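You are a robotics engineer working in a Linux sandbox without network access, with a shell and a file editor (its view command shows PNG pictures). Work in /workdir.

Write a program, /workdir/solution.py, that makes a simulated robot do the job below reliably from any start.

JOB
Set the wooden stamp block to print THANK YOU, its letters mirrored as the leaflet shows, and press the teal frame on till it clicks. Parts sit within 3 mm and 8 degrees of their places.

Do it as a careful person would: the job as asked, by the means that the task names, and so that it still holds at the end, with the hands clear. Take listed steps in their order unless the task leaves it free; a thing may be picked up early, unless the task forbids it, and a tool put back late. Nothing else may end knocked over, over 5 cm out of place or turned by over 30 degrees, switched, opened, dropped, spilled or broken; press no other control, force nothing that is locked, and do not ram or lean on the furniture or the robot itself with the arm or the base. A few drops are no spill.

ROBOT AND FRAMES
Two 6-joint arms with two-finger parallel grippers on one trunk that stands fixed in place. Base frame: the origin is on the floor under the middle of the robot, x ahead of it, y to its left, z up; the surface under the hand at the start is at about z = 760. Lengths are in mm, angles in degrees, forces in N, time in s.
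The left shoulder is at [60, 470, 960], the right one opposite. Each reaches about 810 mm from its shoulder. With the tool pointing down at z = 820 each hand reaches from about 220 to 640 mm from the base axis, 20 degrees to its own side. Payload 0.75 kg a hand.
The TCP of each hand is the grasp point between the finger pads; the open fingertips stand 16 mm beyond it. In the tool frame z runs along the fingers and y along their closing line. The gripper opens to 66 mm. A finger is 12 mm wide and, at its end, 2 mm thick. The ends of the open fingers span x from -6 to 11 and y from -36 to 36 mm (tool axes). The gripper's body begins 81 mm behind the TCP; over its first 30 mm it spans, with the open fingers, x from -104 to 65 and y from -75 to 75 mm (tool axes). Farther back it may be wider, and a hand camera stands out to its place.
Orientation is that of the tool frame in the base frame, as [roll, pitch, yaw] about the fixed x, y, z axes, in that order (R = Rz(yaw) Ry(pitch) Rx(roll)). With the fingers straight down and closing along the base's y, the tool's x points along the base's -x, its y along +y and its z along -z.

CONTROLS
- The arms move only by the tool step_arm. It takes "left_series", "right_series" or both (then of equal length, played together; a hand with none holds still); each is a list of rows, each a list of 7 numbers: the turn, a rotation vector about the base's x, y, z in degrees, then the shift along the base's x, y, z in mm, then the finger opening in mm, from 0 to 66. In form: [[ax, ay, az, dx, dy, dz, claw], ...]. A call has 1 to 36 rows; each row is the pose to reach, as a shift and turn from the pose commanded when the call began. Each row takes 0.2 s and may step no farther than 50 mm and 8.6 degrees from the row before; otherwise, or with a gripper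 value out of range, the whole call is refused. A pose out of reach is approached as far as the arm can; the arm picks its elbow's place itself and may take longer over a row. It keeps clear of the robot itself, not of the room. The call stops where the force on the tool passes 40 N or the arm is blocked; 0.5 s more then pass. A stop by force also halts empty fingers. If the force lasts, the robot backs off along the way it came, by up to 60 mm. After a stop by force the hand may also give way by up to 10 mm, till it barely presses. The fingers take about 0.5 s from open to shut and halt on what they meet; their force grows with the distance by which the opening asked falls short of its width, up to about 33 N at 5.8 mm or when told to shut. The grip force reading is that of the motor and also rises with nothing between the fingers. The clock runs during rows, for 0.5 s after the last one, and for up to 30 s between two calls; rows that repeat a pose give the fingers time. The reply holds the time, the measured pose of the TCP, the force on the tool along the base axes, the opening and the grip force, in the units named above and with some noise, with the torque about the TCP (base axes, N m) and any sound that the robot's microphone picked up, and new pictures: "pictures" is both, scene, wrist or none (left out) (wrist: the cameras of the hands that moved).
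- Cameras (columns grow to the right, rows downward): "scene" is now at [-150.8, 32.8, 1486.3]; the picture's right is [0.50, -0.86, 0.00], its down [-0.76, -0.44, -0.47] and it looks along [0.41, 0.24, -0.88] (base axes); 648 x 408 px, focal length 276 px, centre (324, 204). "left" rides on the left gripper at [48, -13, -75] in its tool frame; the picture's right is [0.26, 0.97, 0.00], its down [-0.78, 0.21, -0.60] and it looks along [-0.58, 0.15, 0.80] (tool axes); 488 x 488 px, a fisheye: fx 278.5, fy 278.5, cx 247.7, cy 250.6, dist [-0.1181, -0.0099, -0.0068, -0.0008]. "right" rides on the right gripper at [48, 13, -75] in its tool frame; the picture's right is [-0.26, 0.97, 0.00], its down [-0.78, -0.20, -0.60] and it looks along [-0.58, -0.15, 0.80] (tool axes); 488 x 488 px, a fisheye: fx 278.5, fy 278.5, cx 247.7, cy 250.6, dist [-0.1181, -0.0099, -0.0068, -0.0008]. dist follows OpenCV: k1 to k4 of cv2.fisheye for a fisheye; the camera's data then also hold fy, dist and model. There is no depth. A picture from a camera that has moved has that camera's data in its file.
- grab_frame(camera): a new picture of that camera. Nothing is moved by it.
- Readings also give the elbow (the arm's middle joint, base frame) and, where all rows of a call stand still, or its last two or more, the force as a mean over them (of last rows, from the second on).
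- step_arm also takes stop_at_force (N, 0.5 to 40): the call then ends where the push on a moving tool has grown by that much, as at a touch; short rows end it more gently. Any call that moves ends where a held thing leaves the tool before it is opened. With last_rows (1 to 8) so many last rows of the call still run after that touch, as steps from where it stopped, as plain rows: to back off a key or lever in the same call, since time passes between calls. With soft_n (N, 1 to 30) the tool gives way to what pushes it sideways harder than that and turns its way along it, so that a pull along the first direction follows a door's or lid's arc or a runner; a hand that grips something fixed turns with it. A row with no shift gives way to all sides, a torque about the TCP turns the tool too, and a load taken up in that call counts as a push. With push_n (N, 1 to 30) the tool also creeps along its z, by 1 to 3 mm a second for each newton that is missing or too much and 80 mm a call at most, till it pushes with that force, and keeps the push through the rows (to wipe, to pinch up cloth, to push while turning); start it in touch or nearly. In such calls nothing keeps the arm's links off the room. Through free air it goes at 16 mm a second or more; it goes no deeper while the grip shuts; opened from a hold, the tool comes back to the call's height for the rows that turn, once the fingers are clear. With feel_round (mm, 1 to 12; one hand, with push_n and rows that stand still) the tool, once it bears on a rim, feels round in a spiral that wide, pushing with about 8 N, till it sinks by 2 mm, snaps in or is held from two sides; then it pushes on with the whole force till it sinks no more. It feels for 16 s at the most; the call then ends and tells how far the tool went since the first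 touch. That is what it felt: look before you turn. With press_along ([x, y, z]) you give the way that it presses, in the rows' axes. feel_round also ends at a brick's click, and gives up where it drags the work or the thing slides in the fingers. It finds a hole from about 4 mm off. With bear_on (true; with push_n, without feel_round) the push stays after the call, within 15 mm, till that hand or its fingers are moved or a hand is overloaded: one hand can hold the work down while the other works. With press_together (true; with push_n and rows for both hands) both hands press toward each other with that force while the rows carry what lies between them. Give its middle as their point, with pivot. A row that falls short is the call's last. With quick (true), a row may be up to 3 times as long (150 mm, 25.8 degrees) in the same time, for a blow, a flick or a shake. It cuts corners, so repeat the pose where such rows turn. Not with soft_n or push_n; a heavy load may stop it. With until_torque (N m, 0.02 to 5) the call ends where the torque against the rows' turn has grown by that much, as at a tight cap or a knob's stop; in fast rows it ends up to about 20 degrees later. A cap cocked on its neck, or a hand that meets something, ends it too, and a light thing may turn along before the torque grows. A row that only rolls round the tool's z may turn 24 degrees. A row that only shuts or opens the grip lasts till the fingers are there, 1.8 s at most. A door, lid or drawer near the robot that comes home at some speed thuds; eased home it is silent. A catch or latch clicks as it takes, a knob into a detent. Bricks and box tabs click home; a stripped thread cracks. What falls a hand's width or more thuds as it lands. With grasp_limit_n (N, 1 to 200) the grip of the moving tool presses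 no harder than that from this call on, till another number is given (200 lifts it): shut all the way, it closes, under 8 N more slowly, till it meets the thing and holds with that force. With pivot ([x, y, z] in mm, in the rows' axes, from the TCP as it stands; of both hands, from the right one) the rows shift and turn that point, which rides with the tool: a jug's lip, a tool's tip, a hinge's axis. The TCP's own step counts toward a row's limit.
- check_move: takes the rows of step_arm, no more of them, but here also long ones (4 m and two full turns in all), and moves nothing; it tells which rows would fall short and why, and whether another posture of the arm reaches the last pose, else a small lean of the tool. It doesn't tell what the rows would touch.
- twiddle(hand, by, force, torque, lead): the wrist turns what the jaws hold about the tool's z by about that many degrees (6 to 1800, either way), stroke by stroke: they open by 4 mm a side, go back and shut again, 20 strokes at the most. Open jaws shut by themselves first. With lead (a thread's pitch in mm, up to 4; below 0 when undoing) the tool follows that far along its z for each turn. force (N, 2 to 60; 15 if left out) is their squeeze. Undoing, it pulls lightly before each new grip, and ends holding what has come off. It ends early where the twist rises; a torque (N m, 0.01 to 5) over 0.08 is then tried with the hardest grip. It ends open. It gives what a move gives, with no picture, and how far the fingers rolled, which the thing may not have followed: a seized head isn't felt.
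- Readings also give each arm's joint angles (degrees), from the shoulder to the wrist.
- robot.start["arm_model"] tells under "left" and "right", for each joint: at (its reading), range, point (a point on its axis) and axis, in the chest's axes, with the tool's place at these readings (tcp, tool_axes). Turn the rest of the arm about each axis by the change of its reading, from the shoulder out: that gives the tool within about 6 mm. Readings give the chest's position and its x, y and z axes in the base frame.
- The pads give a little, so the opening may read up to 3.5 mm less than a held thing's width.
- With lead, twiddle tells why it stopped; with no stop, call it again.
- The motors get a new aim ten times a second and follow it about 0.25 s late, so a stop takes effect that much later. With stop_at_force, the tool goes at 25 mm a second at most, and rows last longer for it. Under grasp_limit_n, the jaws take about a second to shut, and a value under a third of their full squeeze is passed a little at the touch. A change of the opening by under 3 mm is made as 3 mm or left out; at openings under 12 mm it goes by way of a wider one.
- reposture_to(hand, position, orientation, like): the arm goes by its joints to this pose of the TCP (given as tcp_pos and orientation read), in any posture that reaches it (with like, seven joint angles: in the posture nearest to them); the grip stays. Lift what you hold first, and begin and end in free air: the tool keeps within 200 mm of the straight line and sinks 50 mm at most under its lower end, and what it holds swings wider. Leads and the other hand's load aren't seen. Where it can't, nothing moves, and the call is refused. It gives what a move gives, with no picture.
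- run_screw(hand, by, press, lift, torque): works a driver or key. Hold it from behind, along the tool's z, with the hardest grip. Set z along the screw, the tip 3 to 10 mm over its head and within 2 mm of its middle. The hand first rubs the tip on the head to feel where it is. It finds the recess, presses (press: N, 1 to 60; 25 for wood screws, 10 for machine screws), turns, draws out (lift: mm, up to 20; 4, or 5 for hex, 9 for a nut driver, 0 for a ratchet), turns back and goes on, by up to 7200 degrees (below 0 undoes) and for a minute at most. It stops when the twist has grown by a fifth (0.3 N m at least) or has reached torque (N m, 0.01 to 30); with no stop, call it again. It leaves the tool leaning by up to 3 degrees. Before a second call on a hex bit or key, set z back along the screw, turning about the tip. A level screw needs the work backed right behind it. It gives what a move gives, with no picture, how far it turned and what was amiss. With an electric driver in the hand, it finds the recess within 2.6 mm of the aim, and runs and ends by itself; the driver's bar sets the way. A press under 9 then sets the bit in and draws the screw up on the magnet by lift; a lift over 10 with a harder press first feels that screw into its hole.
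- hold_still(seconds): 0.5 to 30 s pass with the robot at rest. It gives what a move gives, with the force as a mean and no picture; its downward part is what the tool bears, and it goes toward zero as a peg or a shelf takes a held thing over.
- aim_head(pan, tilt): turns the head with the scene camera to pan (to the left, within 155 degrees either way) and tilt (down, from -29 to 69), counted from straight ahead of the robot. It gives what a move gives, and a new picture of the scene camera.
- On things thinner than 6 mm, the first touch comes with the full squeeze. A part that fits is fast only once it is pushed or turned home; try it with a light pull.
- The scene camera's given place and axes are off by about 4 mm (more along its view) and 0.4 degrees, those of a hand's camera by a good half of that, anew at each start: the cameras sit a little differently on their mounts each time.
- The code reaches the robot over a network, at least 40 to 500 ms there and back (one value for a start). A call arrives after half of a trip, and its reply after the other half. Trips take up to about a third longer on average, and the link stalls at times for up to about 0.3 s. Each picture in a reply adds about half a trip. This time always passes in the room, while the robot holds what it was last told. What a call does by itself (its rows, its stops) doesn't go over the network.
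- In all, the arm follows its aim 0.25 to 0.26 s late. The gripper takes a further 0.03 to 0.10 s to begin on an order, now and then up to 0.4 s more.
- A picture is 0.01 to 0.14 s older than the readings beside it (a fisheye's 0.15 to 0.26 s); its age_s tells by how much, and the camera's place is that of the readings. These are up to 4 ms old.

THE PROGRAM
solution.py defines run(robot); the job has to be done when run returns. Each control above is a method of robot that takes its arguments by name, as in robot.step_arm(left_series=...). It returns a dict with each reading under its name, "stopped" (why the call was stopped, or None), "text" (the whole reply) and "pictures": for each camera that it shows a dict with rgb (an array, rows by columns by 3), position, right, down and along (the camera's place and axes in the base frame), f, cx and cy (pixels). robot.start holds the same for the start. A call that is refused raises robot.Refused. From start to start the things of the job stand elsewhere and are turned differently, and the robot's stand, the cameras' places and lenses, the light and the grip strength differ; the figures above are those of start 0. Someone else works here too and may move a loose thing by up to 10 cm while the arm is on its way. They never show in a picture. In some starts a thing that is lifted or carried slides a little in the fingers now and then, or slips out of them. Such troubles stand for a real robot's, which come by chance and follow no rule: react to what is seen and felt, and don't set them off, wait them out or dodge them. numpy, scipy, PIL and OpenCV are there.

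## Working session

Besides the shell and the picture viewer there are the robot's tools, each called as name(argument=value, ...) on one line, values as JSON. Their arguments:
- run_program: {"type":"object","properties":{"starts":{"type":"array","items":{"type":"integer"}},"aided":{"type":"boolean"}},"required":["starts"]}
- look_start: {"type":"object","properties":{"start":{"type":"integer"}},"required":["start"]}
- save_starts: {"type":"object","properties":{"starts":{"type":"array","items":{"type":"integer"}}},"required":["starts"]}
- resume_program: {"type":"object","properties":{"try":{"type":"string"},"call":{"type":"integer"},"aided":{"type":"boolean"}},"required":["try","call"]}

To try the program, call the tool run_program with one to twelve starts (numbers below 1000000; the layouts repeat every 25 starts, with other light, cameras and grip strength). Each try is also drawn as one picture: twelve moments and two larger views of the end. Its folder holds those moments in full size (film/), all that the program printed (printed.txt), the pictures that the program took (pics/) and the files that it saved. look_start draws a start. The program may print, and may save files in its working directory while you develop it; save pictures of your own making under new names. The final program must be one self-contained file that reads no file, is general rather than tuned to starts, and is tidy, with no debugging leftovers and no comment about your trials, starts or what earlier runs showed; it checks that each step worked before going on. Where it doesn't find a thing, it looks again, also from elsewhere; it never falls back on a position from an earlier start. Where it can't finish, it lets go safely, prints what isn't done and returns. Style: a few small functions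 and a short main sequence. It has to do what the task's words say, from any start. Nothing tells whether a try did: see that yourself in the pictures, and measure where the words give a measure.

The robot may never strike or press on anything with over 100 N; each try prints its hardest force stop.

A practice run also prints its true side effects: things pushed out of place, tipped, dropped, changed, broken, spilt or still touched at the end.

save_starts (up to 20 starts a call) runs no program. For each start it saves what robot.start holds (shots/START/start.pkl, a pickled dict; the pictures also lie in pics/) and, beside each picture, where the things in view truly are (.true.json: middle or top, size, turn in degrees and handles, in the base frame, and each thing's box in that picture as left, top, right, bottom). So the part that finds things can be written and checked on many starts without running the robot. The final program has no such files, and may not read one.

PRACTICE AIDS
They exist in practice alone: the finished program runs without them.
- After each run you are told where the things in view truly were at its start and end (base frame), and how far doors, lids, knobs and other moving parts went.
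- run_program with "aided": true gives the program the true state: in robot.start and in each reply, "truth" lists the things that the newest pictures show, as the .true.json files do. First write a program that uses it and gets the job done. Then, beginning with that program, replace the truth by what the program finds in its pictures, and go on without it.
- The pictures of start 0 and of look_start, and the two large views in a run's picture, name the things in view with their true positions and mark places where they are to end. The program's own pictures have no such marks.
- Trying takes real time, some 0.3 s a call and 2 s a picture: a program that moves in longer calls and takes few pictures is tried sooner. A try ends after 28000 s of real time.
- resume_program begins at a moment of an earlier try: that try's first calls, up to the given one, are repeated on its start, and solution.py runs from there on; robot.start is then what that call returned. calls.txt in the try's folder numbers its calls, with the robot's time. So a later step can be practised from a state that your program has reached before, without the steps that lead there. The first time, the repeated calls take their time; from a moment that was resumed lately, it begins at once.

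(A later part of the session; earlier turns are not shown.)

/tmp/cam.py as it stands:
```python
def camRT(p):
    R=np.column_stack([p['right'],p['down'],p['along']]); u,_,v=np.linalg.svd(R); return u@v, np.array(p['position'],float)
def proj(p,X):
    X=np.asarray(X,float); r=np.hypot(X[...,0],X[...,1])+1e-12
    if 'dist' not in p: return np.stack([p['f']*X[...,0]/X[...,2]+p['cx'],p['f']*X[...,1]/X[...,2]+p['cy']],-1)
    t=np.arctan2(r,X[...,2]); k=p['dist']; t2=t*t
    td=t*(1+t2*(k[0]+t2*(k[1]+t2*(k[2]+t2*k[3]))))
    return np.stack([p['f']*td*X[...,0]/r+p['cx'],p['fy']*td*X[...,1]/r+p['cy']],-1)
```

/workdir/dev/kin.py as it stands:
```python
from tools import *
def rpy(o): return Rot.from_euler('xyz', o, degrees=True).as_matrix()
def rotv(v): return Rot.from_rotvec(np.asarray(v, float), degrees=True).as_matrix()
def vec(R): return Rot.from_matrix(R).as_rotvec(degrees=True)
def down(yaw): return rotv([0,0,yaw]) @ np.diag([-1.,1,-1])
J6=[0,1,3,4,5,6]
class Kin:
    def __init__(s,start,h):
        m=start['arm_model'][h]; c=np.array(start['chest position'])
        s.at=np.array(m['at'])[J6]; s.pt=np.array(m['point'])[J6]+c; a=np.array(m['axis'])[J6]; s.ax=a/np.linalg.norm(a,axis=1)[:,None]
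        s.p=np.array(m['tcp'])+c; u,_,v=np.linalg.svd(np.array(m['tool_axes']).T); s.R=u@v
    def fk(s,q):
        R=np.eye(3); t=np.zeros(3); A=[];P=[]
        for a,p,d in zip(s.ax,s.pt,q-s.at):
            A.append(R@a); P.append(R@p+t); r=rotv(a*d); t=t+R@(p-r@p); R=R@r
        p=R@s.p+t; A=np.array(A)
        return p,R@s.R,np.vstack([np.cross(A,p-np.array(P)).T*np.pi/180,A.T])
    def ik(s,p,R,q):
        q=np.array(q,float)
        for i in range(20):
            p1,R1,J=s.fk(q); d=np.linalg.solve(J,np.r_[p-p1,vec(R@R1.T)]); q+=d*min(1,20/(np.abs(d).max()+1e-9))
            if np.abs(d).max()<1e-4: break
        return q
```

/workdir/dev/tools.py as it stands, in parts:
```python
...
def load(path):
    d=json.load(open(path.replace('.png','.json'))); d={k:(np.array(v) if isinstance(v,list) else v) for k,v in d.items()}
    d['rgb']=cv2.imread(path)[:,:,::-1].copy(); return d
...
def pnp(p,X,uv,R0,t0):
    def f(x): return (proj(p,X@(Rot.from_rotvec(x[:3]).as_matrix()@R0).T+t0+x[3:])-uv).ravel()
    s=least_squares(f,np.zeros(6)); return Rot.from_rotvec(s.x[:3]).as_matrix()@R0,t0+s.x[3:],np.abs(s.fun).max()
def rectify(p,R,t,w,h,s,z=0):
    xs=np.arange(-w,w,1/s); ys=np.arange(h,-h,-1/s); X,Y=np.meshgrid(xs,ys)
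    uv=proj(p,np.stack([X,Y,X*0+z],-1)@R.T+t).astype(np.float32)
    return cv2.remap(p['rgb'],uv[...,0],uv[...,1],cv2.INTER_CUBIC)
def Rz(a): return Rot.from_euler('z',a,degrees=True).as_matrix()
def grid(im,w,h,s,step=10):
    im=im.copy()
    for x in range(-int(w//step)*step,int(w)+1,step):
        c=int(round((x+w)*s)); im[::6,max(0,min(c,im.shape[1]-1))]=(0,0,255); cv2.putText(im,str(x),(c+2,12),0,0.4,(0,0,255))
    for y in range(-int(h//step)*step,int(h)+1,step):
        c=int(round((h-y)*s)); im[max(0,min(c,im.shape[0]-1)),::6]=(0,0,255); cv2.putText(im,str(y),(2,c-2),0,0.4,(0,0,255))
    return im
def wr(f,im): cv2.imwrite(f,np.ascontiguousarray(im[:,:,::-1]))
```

View /tmp/a.png

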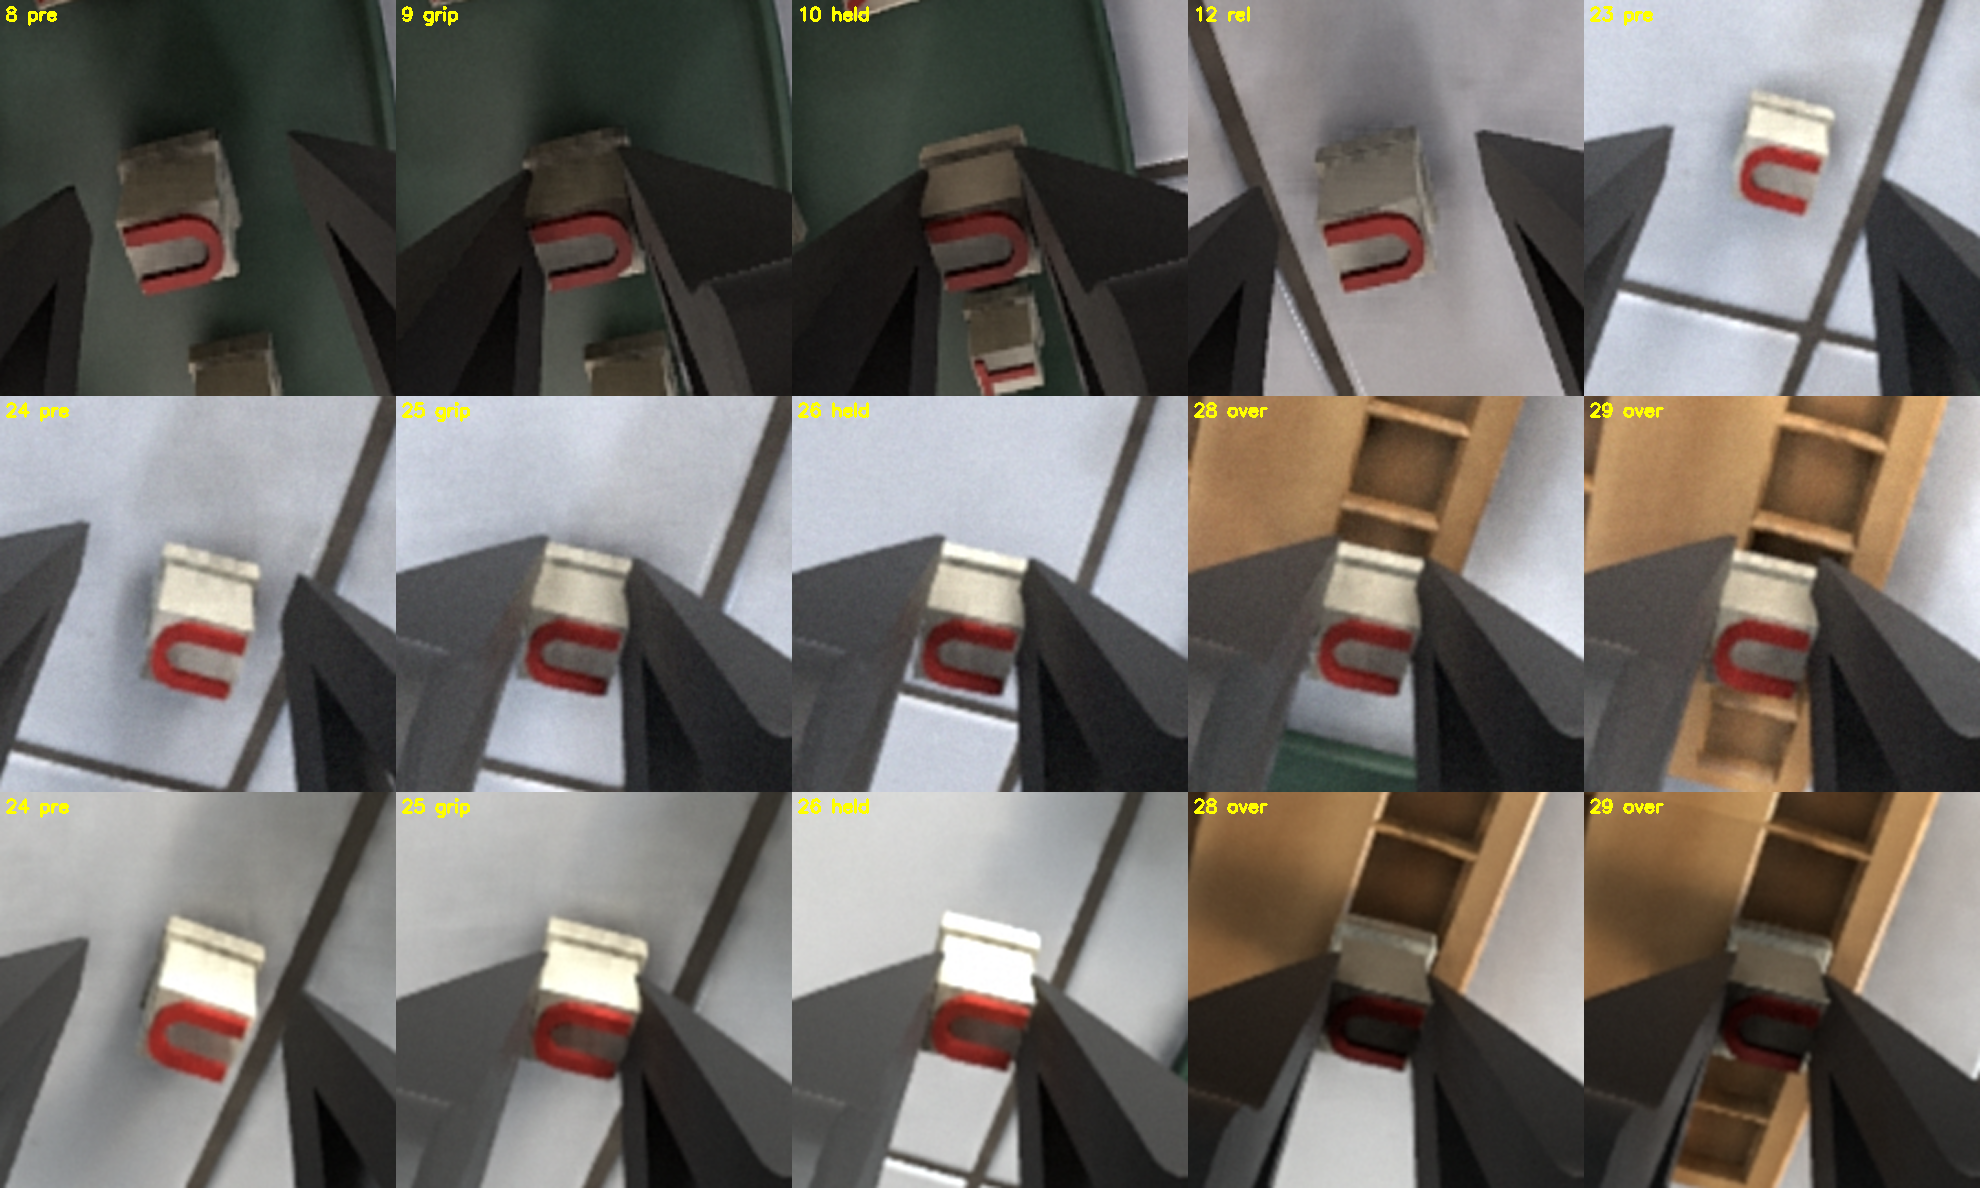

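```bash
cd /workdir; cat > /tmp/t.py <<'EOF'
import sys; sys.path.insert(0,'/workdir/dev')
from kin import *
L=[l for l in pickle.load(open('runs/009_start0/log.pkl','rb')) if l['rep'].get('pictures') and 'claw' in l]
pics=[l['rep']['pictures']['right'] for l in L[:7]]+[load('runs/004_start0/pics/%03d_right.png'%i) for i in (42,45,49,53)]
pos=dict(zip('AHKNOTUY',[(x,y) for x in (470,420) for y in (22,-26,-74,-122)]))
best={}; out=[]
for p in pics:
    Rc,tc=camRT(p); R=Rc.T; t=-Rc.T@tc
    for it in range(3):
        X=[];U=[];ok=[]
        for n,(x,y) in pos.items():
            c=np.array([x,y,788.]); W=16 if it==0 else 11
            im=rectify(p,R@Rz(-90),R@c+t,W,W,4).astype(float); m=(im[...,0]>1.9*im[...,1])&(im[...,0]>70)
            if m.sum()<16*35: continue
            yy,xx=np.nonzero(m); w,h=np.ptp(xx)/4,np.ptp(yy)/4
            if not(10<w<16 and 13<h<17): continue
            d=Rz(-90)@[(xx.min()+xx.max())/8-W,W-(yy.min()+yy.max())/8,0]
            X.append(c);U.append(proj(p,R@(c+d)+t)); ok.append(n)
        if len(X)<4: break
        X=np.array(X); m=X.mean(0); R,t2,e=pnp(p,X-m,np.array(U),R,R@m+t); t=t2-R@m
    else:
        out.append((p,R,t))
        for n in ok:
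            c=np.array([*pos[n],788.]); v=-R.T@t-c; best.setdefault(n,[]).append((np.linalg.norm(v)**2/v[2],rectify(p,R@Rz(-90),R@c+t,11,11,20)))
        print(ok,round(e,2),-R.T@t-tc,vec(R.T@Rc.T))
pickle.dump(out,open('/tmp/traypics.pkl','wb'))
ims=[grid(sorted(best[n],key=lambda a:a[0])[0][1],11,11,20,2) for n in 'THANKYOU']
wr('/tmp/a.png',np.vstack([np.hstack(ims[:4]),np.hstack(ims[4:])]))
EOF
python3 /tmp/t.py
```

```text
['H', 'K', 'N', 'O', 'U'] 0.3 [-4.78  4.36 -3.25] [ 0.67 -2.28  0.3 ]
['H', 'K', 'N', 'U', 'Y'] 0.7 [-4.64  4.82 -2.88] [ 0.25 -1.81  0.12]
['A', 'H', 'N', 'O', 'T', 'U'] 0.34 [-5.06  3.6  -0.24] [ 0.31 -2.03 -0.03]
['K', 'N', 'U', 'Y'] 0.51 [-4.46  3.86 -4.27] [ 0.73 -2.32  0.55]
['A', 'H', 'K', 'N', 'O', 'T', 'U', 'Y'] 0.37 [-5.44  4.18 -0.4 ] [-0.18 -2.52  0.18]
['K', 'N', 'U', 'Y'] 0.65 [-5.11  2.26 -2.62] [ 1.55 -1.81  0.68]
['H', 'K', 'N', 'O', 'Y'] 0.5 [-2.5   6.49 -2.48] [-0.04 -1.61 -0.05]
['H', 'K', 'N', 'O', 'U'] 0.2 [-4.78  4.52 -3.21] [ 0.58 -2.22  0.24]
['H', 'K', 'N', 'U', 'Y'] 0.52 [-4.35  4.44 -2.13] [ 0.61 -1.56  0.33]
```

View /tmp/a.png

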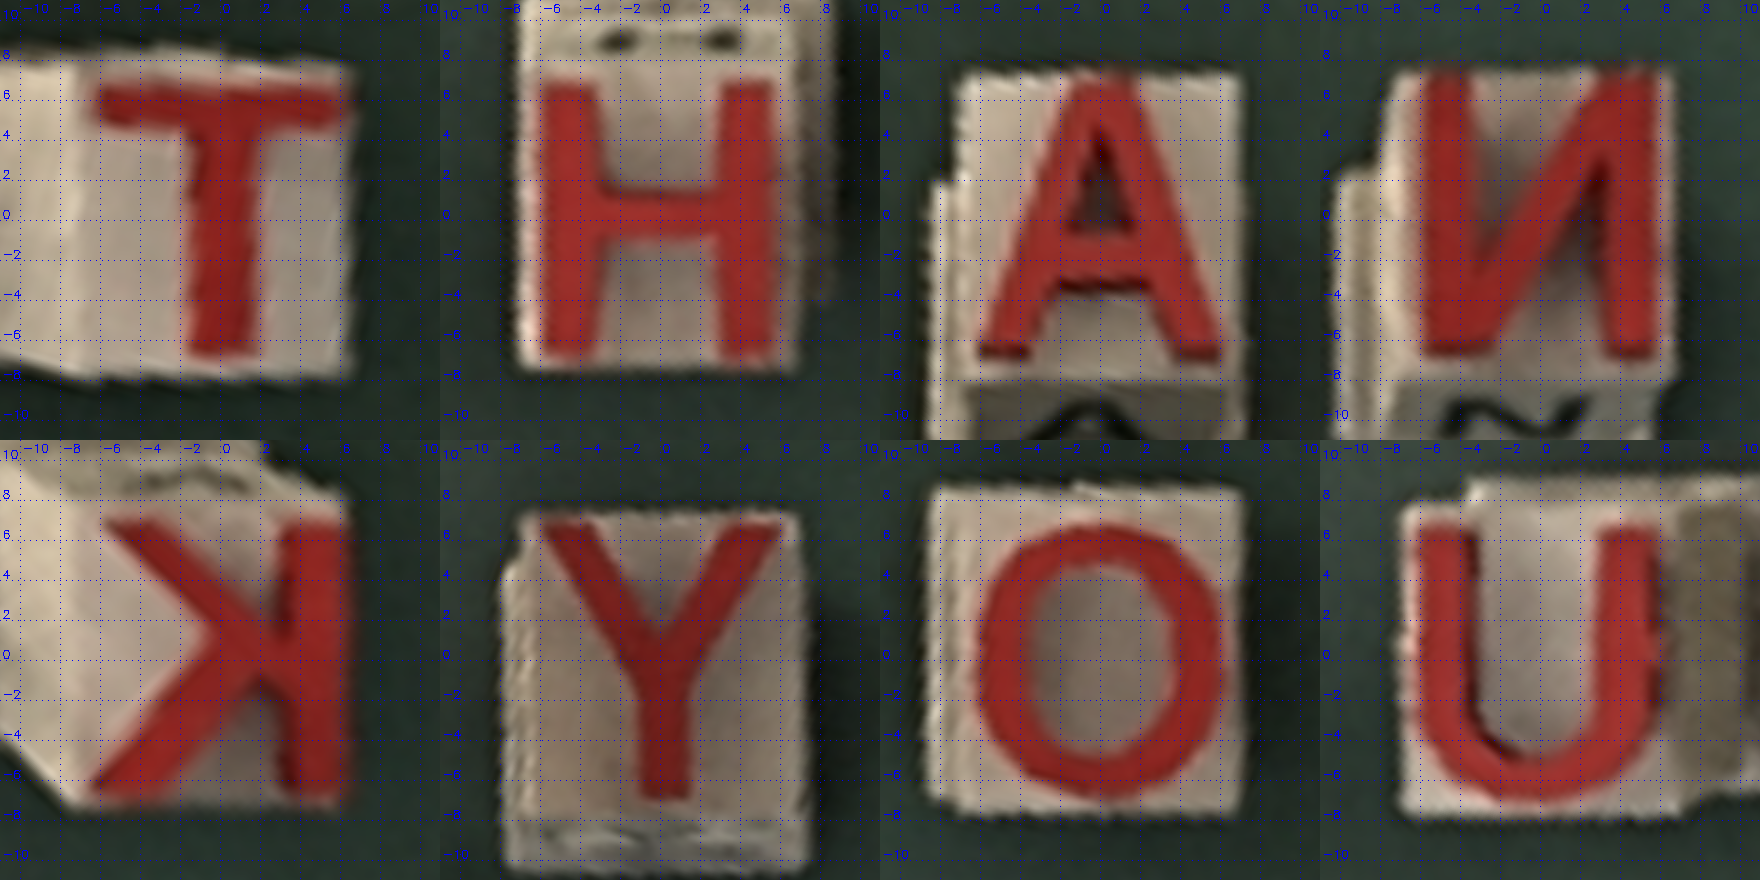

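```bash
cd /workdir; cat > /tmp/t.py <<'EOF'
import sys; sys.path.insert(0,'/workdir/dev')
from kin import *
L=[l for l in pickle.load(open('runs/009_start0/log.pkl','rb')) if l['rep'].get('pictures') and 'claw' in l]
ims=[]
for i in (14,16):
    im=L[i]['rep']['pictures']['right']['rgb']; im=(255*(im/255.)**0.6).astype(np.uint8)[140:440]
    im=cv2.resize(im,None,fx=3,fy=3,interpolation=cv2.INTER_CUBIC)
    for x in range(0,488,20): im[::9,x*3+1]=(255,0,0); cv2.putText(im,str(x),(x*3+3,12),0,.4,(255,255,0))
    for y in range(0,300,20): im[y*3+1,::9]=(255,0,0); cv2.putText(im,str(y+140),(2,y*3-2),0,.4,(255,255,0))
    ims.append(im)
wr('/tmp/a.png',np.vstack(ims))
EOF
python3 /tmp/t.py
```

```text
(no output)
```

View /tmp/a.png

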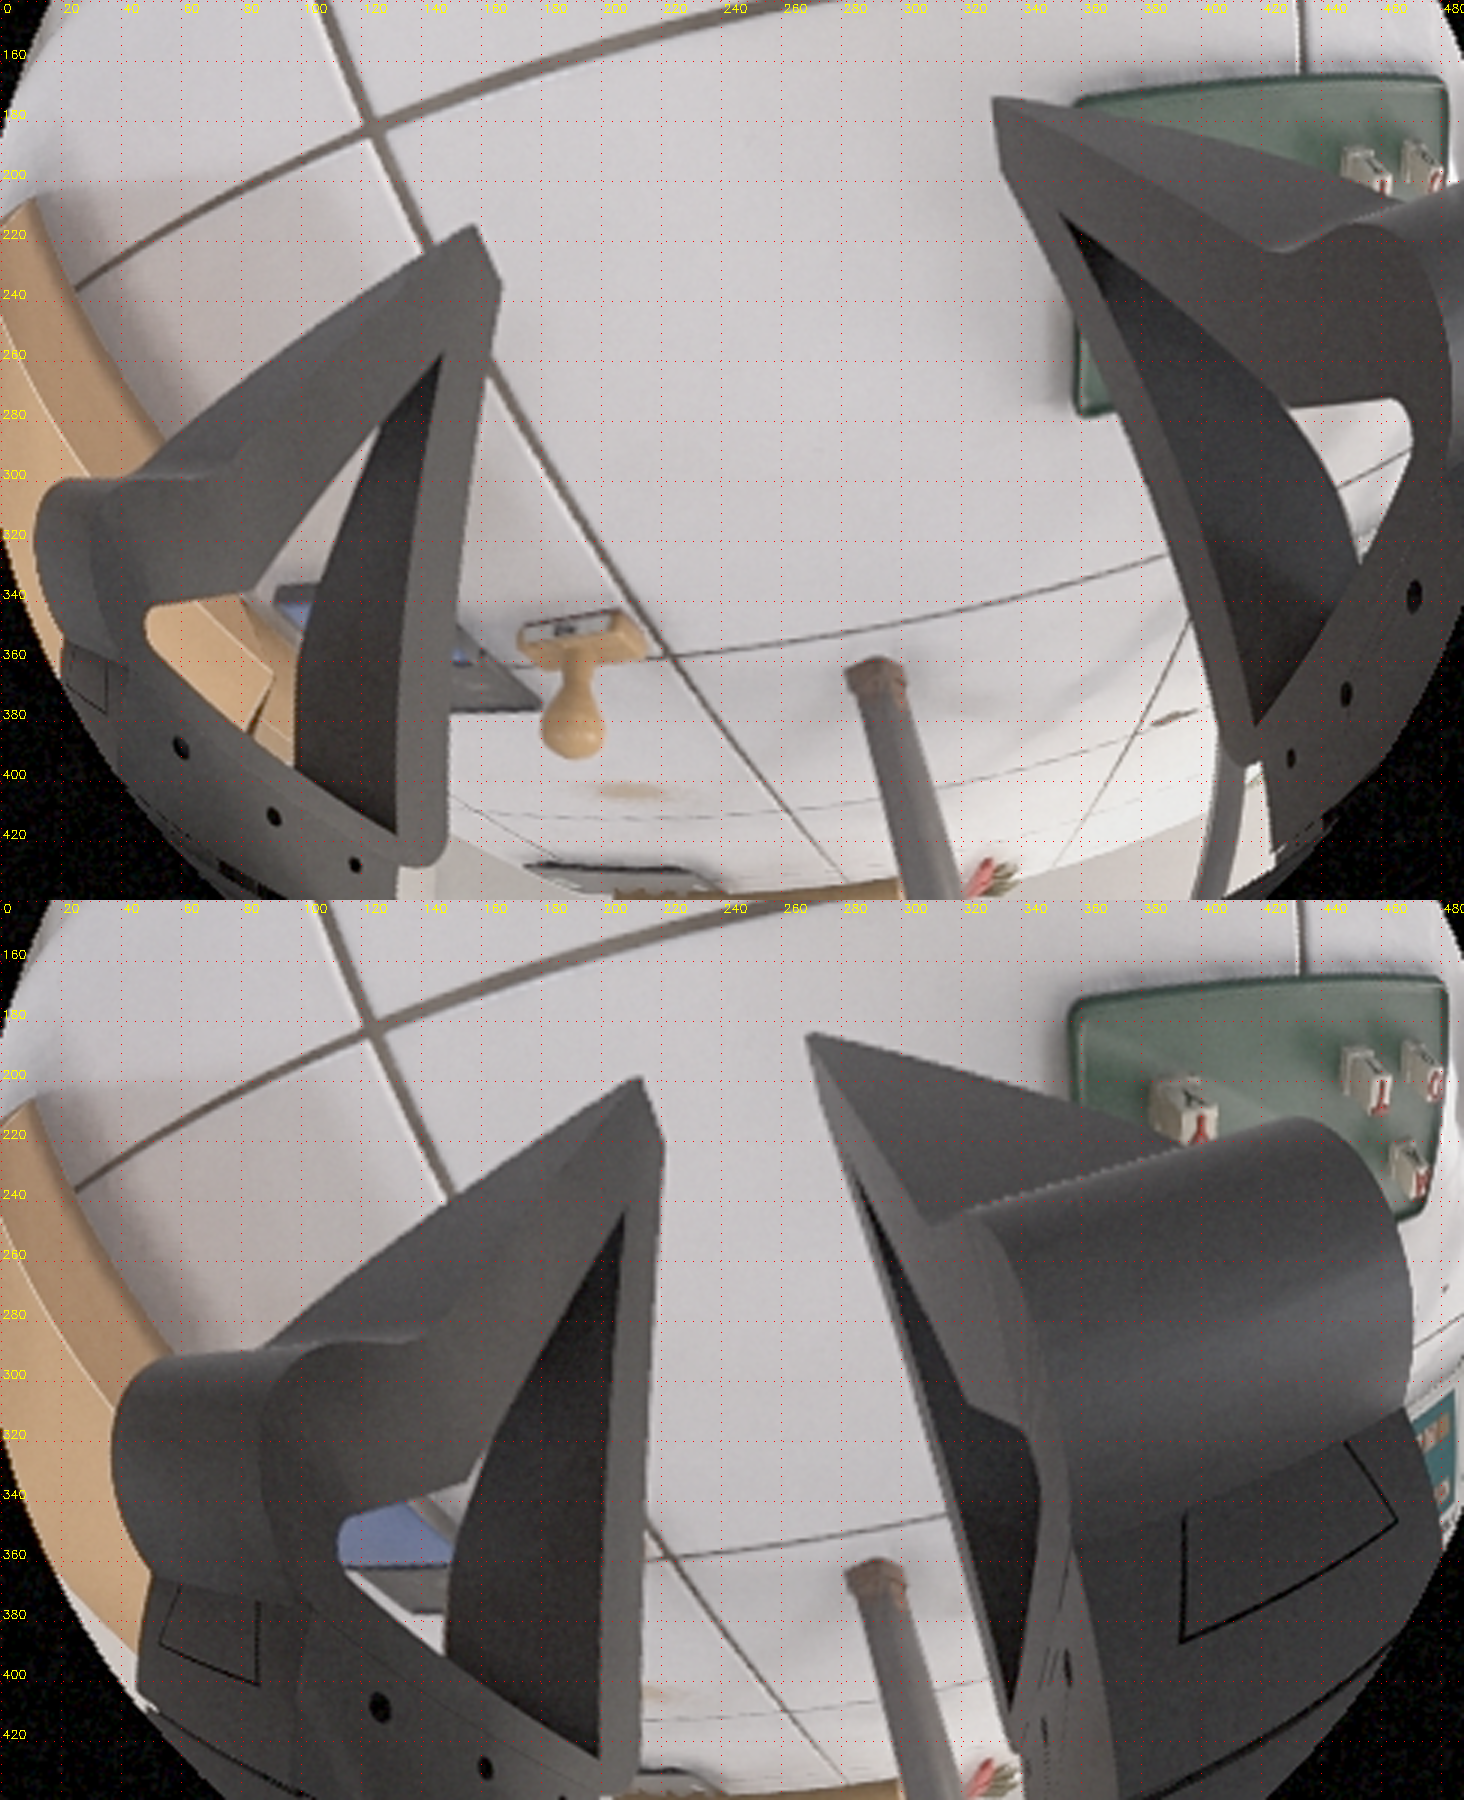

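```bash
cd /workdir; ls; ls dev runs shots | head -80; cat dev/tools.py; cat dev/kin.py; cat dev/base2.py
```

```text
dev
pics
runs
shots
solution.py
start0
dev:
base.py
base2.py
e1.py
e2.py
e3.py
e4.py
e5.py
kin.py
tools.py
v0.py

runs:
002_start1
004_start0
005_start1
005_start4
006_start0
006_start6
007_start0
007_start6
008_start0
008_start1
009_start0
009_start1

shots:
0
1
10
11
12
13
14
15
16
17
18
19
2
20
21
22
23
24
25
26
3
4
5
6
7
8
9
import pickle, json, glob, sys, os
import numpy as np, cv2
from scipy.spatial.transform import Rotation as Rot
from scipy.optimize import least_squares
np.set_printoptions(precision=2, suppress=True, linewidth=170)
def load(path):
    d=json.load(open(path.replace('.png','.json'))); d={k:(np.array(v) if isinstance(v,list) else v) for k,v in d.items()}
    d['rgb']=cv2.imread(path)[:,:,::-1].copy(); return d
def camRT(p):
    R=np.column_stack([p['right'],p['down'],p['along']]); u,_,v=np.linalg.svd(R); return u@v, np.array(p['position'],float)
def proj(p,X):
    X=np.asarray(X,float); r=np.hypot(X[...,0],X[...,1])+1e-12
    if 'dist' not in p: return np.stack([p['f']*X[...,0]/X[...,2]+p['cx'],p['f']*X[...,1]/X[...,2]+p['cy']],-1)
    t=np.arctan2(r,X[...,2]); k=p['dist']; t2=t*t
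    td=t*(1+t2*(k[0]+t2*(k[1]+t2*(k[2]+t2*k[3]))))
    return np.stack([p['f']*td*X[...,0]/r+p['cx'],p['fy']*td*X[...,1]/r+p['cy']],-1)
def pnp(p,X,uv,R0,t0):
    def f(x): return (proj(p,X@(Rot.from_rotvec(x[:3]).as_matrix()@R0).T+t0+x[3:])-uv).ravel()
    s=least_squares(f,np.zeros(6)); return Rot.from_rotvec(s.x[:3]).as_matrix()@R0,t0+s.x[3:],np.abs(s.fun).max()
def rectify(p,R,t,w,h,s,z=0):
    xs=np.arange(-w,w,1/s); ys=np.arange(h,-h,-1/s); X,Y=np.meshgrid(xs,ys)
    uv=proj(p,np.stack([X,Y,X*0+z],-1)@R.T+t).astype(np.float32)
    return cv2.remap(p['rgb'],uv[...,0],uv[...,1],cv2.INTER_CUBIC)
def Rz(a): return Rot.from_euler('z',a,degrees=True).as_matrix()
def grid(im,w,h,s,step=10):
    im=im.copy()
    for x in range(-int(w//step)*step,int(w)+1,step):
        c=int(round((x+w)*s)); im[::6,max(0,min(c,im.shape[1]-1))]=(0,0,255); cv2.putText(im,str(x),(c+2,12),0,0.4,(0,0,255))
    for y in range(-int(h//step)*step,int(h)+1,step):
        c=int(round((h-y)*s)); im[max(0,min(c,im.shape[0]-1)),::6]=(0,0,255); cv2.putText(im,str(y),(2,c-2),0,0.4,(0,0,255))
    return im
def wr(f,im): cv2.imwrite(f,np.ascontiguousarray(im[:,:,::-1]))
from tools import *
def rpy(o): return Rot.from_euler('xyz', o, degrees=True).as_matrix()
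def rotv(v): return Rot.from_rotvec(np.asarray(v, float), degrees=True).as_matrix()
def vec(R): return Rot.from_matrix(R).as_rotvec(degrees=True)
def down(yaw): return rotv([0,0,yaw]) @ np.diag([-1.,1,-1])
J6=[0,1,3,4,5,6]
class Kin:
    def __init__(s,start,h):
        m=start['arm_model'][h]; c=np.array(start['chest position'])
        s.at=np.array(m['at'])[J6]; s.pt=np.array(m['point'])[J6]+c; a=np.array(m['axis'])[J6]; s.ax=a/np.linalg.norm(a,axis=1)[:,None]
        s.p=np.array(m['tcp'])+c; u,_,v=np.linalg.svd(np.array(m['tool_axes']).T); s.R=u@v
    def fk(s,q):
        R=np.eye(3); t=np.zeros(3); A=[];P=[]
        for a,p,d in zip(s.ax,s.pt,q-s.at):
            A.append(R@a); P.append(R@p+t); r=rotv(a*d); t=t+R@(p-r@p); R=R@r
        p=R@s.p+t; A=np.array(A)
        return p,R@s.R,np.vstack([np.cross(A,p-np.array(P)).T*np.pi/180,A.T])
    def ik(s,p,R,q):
        q=np.array(q,float)
        for i in range(20):
            p1,R1,J=s.fk(q); d=np.linalg.solve(J,np.r_[p-p1,vec(R@R1.T)]); q+=d*min(1,20/(np.abs(d).max()+1e-9))
            if np.abs(d).max()<1e-4: break
        return q
import math, pickle
import numpy as np, cv2
from scipy.spatial.transform import Rotation as Rot
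np.set_printoptions(precision=2, suppress=True, linewidth=170)
def rpy(o): return Rot.from_euler('xyz', o, degrees=True).as_matrix()
def rotv(v): return Rot.from_rotvec(np.asarray(v, float), degrees=True).as_matrix()
def vec(R): return Rot.from_matrix(R).as_rotvec(degrees=True)
def down(yaw): return rotv([0,0,yaw]) @ np.diag([-1.,1,-1])
J6=[0,1,3,4,5,6]
class Kin:
    def __init__(s,start,h):
        m=start['arm_model'][h]; c=np.array(start['chest position'])
        s.at=np.array(m['at'])[J6]; s.pt=np.array(m['point'])[J6]+c; a=np.array(m['axis'])[J6]; s.ax=a/np.linalg.norm(a,axis=1)[:,None]
        s.p=np.array(m['tcp'])+c; u,_,v=np.linalg.svd(np.array(m['tool_axes']).T); s.R=u@v
    def fk(s,q):
        R=np.eye(3); t=np.zeros(3); A=[];P=[]
        for a,p,d in zip(s.ax,s.pt,q-s.at):
            A.append(R@a); P.append(R@p+t); r=rotv(a*d); t=t+R@(p-r@p); R=R@r
        p=R@s.p+t; A=np.array(A)
        return p,R@s.R,np.vstack([np.cross(A,p-np.array(P)).T*np.pi/180,A.T])
    def ik(s,p,R,q):
        q=np.array(q,float)
        for i in range(20):
            p1,R1,J=s.fk(q); d=np.linalg.solve(J,np.r_[p-p1,vec(R@R1.T)]); q+=d*min(1,20/(np.abs(d).max()+1e-9))
            if np.abs(d).max()<1e-4: break
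        return q
LOG=[]
class Arm(Kin):
    def __init__(s,robot,h):
        super().__init__(robot.start,h); s.r=robot; s.h=h; s.claw=66; s.read(robot.start); s.qc=s.q.copy()
    def read(s,rep,tag=''):
        h=s.h; s.rep=rep; s.tp=np.array(rep[h+'_tcp_pos']); s.tR=rpy(rep[h+'_orientation'])
        s.q=s.ik(s.tp,s.tR,np.array(rep[h+'_joint angles'])[J6]); 
        LOG.append(dict(tag=tag,h=h,q=s.q,qc=getattr(s,'qc',s.q).copy(),rep=rep)); return rep
    def play(s,qs,claw=None,tag='',**kw):
        if claw is not None: s.claw=claw
        p0,R0,_=s.fk(s.qc); rows=[]
        for q in qs:
            p,R,_=s.fk(q); rows.append([float(x) for x in [*vec(R@R0.T),*(p-p0),s.claw]])
        rep=s.r.step_arm(**{s.h+'_series':rows},**kw); s.qc=np.array(qs[-1]); return s.read(rep,tag)
    def line(s,p,R,speed=30,hold=1,**kw):
        q1=s.ik(np.array(p,float),R,s.qc); q1[5]=(q1[5]+180)%360-180; assert abs(q1[5])<174,q1
        p0=s.fk(s.qc)[0]; d=np.array(p)-p0
        n=max(1,math.ceil(np.linalg.norm(d)/speed),math.ceil(np.abs(q1-s.qc)[[0,3,4,5]].sum()/7)); qs=[]
        for k in range(1,n+1):
            q=s.qc+(q1-s.qc)*k/n; qs.append(s.ik(p0+d*k/n,s.fk(q)[1],q))
        qs+=[q1]*hold
        for i in range(0,len(qs),36): rep=s.play(qs[i:i+36],**kw)
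        return rep
    def sync(s,p,R):
        rep=s.r.reposture_to(hand=s.h,position=[float(x) for x in p],orientation=[float(x) for x in Rot.from_matrix(R).as_euler('xyz',degrees=True)])
        s.qc=s.ik(np.array(p),R,np.array(rep[s.h+'_joint angles'])[J6]); s.read(rep,'sync')
    def snap(s,tag='snap'):
        rep=s.r.grab_frame(camera=s.h); LOG.append(dict(tag=tag,h=s.h,q=s.q,qc=s.qc.copy(),rep=rep,claw=s.claw)); return rep['pictures'][s.h]
```

```bash
cd /workdir; cat dev/e5.py; cat /tmp/cam.py; cat dev/v0.py; ls runs/009_start0 runs/009_start0/pics | head -100
```

```text
def red_at(p,guess):
    Rc,tc=camRT(p); g=np.arange(-16,16.1,.5); X,Y=np.meshgrid(g,g)
    W=np.stack([X,Y,X*0],-1)+guess; uv=proj(p,(W-tc)@Rc).astype(np.float32)
    im=cv2.remap(p['rgb'],uv[...,0],uv[...,1],1).astype(float)
    m=(im[...,0]>1.9*im[...,1])&(im[...,0]>70)
    return (W[m].min(0)+W[m].max(0))/2
def settle(a,p,R,n=3,**kw):
    c=np.array(p,float)
    for i in range(n):
        a.line(c,R,**kw); c=c+(p-a.tp)*0.9
def run(robot):
    T={t['name']:t for t in robot.start['truth']}
    l=Arm(robot,'left'); r=Arm(robot,'right')
    try:
        l.line([330,250,900],down(0))
        for n,y in (('u',0),('k',60),('t',-90),('n',90),('y',30),('k',-120)):
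            c=np.array(T[f'letter {n} block']['centre']); r.line(c+[0,0,52],down(y)); r.snap('tray')
        c=np.array(T['letter u block']['centre']); r.line(c+[0,0,52],down(90),claw=36)
        g=red_at(r.snap('pre'),c+[0,0,12]); settle(r,g+[0,0,22],down(90)); g=red_at(r.snap('pre'),g)
        settle(r,g+[0,0,4],down(90)); r.snap('pre'); r.play([r.qc]*3,claw=0); r.snap('grip'); print(r.rep['right_opening'],r.rep['right_grasp_force'],r.tp)
        zg=r.tp[2]
        r.line(g+[0,0,50],down(90)); r.snap('held'); r.line([320,-10,830],down(90)); r.snap('held')
        for z in np.arange(zg+4,zg-16,-3): r.line([320,-10,z],down(90)); print(r.tp,r.rep['right_wrist_force'])
        r.play([r.qc]*3,claw=36); r.snap('rel'); r.line([320,-10,850],down(90)); r.snap('rel'); r.line([330,-250,900],down(0))
        for o in (66,40,20,0): r.play([r.qc]*3,claw=o); r.snap('fing')
        for o in (66,40,20,0): l.play([l.qc]*3,claw=o); l.snap('fing')
        l.line([320,-10,850],down(-90),claw=36); g=red_at(l.snap('pre'),np.array([320,-10,784.])); settle(l,g+[0,0,22],down(-90)); g=red_at(l.snap('pre'),g)
        settle(l,g+[0,0,4],down(-90)); l.snap('pre'); l.play([l.qc]*3,claw=0); l.snap('grip'); print(l.rep['left_opening'],l.rep['left_grasp_force'],l.tp)
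        l.line(g+[0,0,70],down(-90)); l.snap('held')
        B=T['wooden stamp block']; c=np.array(B['centre']); y=B['yaw']
        for dx,dy,z in ((42,26.5,830),(42,26.5,820),(0,26.5,820),(-42,26.5,820),(21,-26.5,820),(-21,-26.5,820)):
            settle(l,c*[1,1,0]+rotv([0,0,y])@[dx,dy,z],down(y),n=2); l.snap('over')
    finally: pickle.dump(LOG,open('log.pkl','wb'))
def camRT(p):
    R=np.column_stack([p['right'],p['down'],p['along']]); u,_,v=np.linalg.svd(R); return u@v, np.array(p['position'],float)
def proj(p,X):
    X=np.asarray(X,float); r=np.hypot(X[...,0],X[...,1])+1e-12
    if 'dist' not in p: return np.stack([p['f']*X[...,0]/X[...,2]+p['cx'],p['f']*X[...,1]/X[...,2]+p['cy']],-1)
    t=np.arctan2(r,X[...,2]); k=p['dist']; t2=t*t
    td=t*(1+t2*(k[0]+t2*(k[1]+t2*(k[2]+t2*k[3]))))
    return np.stack([p['f']*td*X[...,0]/r+p['cx'],p['fy']*td*X[...,1]/r+p['cy']],-1)
from tools import *
from scipy.ndimage import map_coordinates, gaussian_filter, gaussian_filter1d
def block_edges(px=9.75,py=9.75,ry=26.5,pitch=21,ox=59,oy=44,step=2.5):
    P=[];N=[];K=[]
    def rect(cx,cy,hx,hy,z,sg,kind,m):
        for ax in (0,1):
            h=(hx,hy); L=h[1-ax]-m
            for s in (-1,1):
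                for u in np.linspace(-L,L,int(2*L/step)+1):
                    p=[0,0,z]; p[ax]=s*h[ax]; p[1-ax]=u; p[0]+=cx;p[1]+=cy
                    n=[0,0,0]; n[ax]=s*sg
                    P.append(p);N.append(n);K.append(kind)
    for i in range(-2,3):
        for s in (-1,1): rect(i*pitch,s*ry,px,py,0,-1,0,2.0)
    rect(0,0,ox,oy,0,1,1,4)
    return np.array(P,float),np.array(N,float),np.array(K)
def measure(img,uv,n,L):
    s=np.arange(-L-2,L+2.01,0.5); t=np.stack([-n[:,1],n[:,0]],1)
    prof=0
    for o in (-1.5,0,1.5):
        q=uv[:,None]+s[None,:,None]*n[:,None]+o*t[:,None]
        prof=prof+map_coordinates(img,[q[...,1],q[...,0]],order=1,mode='nearest')/3
    g=-gaussian_filter1d(prof,1.2,axis=1,order=1)*2
    i=np.argmax(g[:,4:-4],1)+4; r=np.arange(len(i))
    a,b,c=g[r,i-1],g[r,i],g[r,i+1]
    ok=(b>a)&(b>c)
    off=s[i]+0.25*(a-c)/np.where(ok,a-2*b+c,-1)
    return off,np.where(ok,b,0)
def fit(p,R,t,Ls=(10,7,5,3,2,2),model=None,ret=False):
    P,N,K=model or block_edges()
    im=p['rgb'].astype(np.float32); lum=im[...,0]*.5+im[...,1]*.5; chro=im[...,0]-im[...,2]
    dark=cv2.dilate(((gaussian_filter(chro,1)<12)&(gaussian_filter(lum,1)<110)).astype(np.uint8),np.ones((7,7)))
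    for L in Ls:
        X=P@R.T+t; Nc=N@R.T
        vis=(X*Nc).sum(1)/np.linalg.norm(X,axis=1)>0.02
        uv=proj(p,X); T=np.cross(N,[0,0,1])@R.T
        tt=proj(p,X+T*.1)-uv; n=np.stack([tt[:,1],-tt[:,0]],1); n/=np.linalg.norm(n,axis=1)[:,None]
        n*=np.sign(((proj(p,X+Nc*.1)-uv)*n).sum(1))[:,None]
        o0,s0=measure(lum,uv,n,L); o1,s1=measure(chro,uv,n,L)
        off=np.where(K==0,o0,o1); st=np.where(K==0,s0,s1)
        ui=np.clip(uv.round().astype(int),0,487)
        use=vis&(st>4)&(dark[ui[:,1],ui[:,0]]==0)
        tgt=uv+n*off[:,None]
        def f(x):
            r=((proj(p,P[use]@(Rot.from_rotvec(x[:3]/100).as_matrix()@R).T+t+x[3:6])-tgt[use])*n[use]).sum(1)
            return r+x[6]*(K[use]==0)+x[7]*(K[use]==1)
        s=least_squares(lambda x:np.r_[f(x),x[6:]*(3 if L<3 else 30)],np.zeros(8),loss='soft_l1' if L>3 else 'cauchy',f_scale=0.4)
        R=Rot.from_rotvec(s.x[:3]/100).as_matrix()@R; t=t+s.x[3:6]
    r=f(s.x)
    if ret: return R,t,dict(P=P[use],N=N[use],K=K[use],tgt=tgt[use],n=n[use],r=r,b=s.x[6:])
    return R,t,np.median(np.abs(r)),use.sum(),s.x[6:]
def coarse(p,R,t):
    im=rectify(p,R,t,90,75,1).astype(np.float32); m=((im[...,0]-im[...,2])/(im.sum(2)+30)>0.09)*1.0
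    m[(im.max(2)<90)&(m==0)]=0.5
    best=None
    for a in range(-8,9,2):
        T=np.zeros((115,145),np.float32); c=np.array([[-59,-44],[59,-44],[59,44],[-59,44]])@Rz(a)[:2,:2].T*[1,-1]+[72,57]
        cv2.fillConvexPoly(T,np.int32(c*16),1,shift=4)
        r=cv2.matchTemplate(m.astype(np.float32)-.5,T-.5,cv2.TM_CCORR); _,v,_,l=cv2.minMaxLoc(r)
        if best is None or v>best[0]: best=(v,a,l)
    _,a,l=best
    return R@Rz(a),t+R@[l[0]+72-90,75-(l[1]+57),0]
runs/009_start0:
calls.txt
film
film.png
log.pkl
pics
printed.txt
solution.py

runs/009_start0/pics:
000_left.json
000_left.png
000_right.json
000_right.png
000_scene.json
000_scene.png
003_right.json
003_right.png
006_right.json
006_right.png
009_right.json
009_right.png
012_right.json
012_right.png
014_right.json
014_right.png
017_right.json
017_right.png
020_right.json
020_right.png
024_right.json
024_right.png
029_right.json
029_right.png
031_right.json
031_right.png
034_right.json
034_right.png
036_right.json
036_right.png
047_right.json
047_right.png
049_right.json
049_right.png
053_right.json
053_right.png
055_right.json
055_right.png
058_right.json
058_right.png
060_right.json
060_right.png
062_left.json
062_left.png
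065_left.json
065_left.png
067_left.json
067_left.png
069_left.json
069_left.png
072_left.json
072_left.png
076_left.json
076_left.png
081_left.json
081_left.png
083_left.json
083_left.png
086_left.json
086_left.png
089_left.json
089_left.png
093_left.json
093_left.png
096_left.json
096_left.png
100_left.json
100_left.png
103_left.json
103_left.png
107_left.json
107_left.png
```

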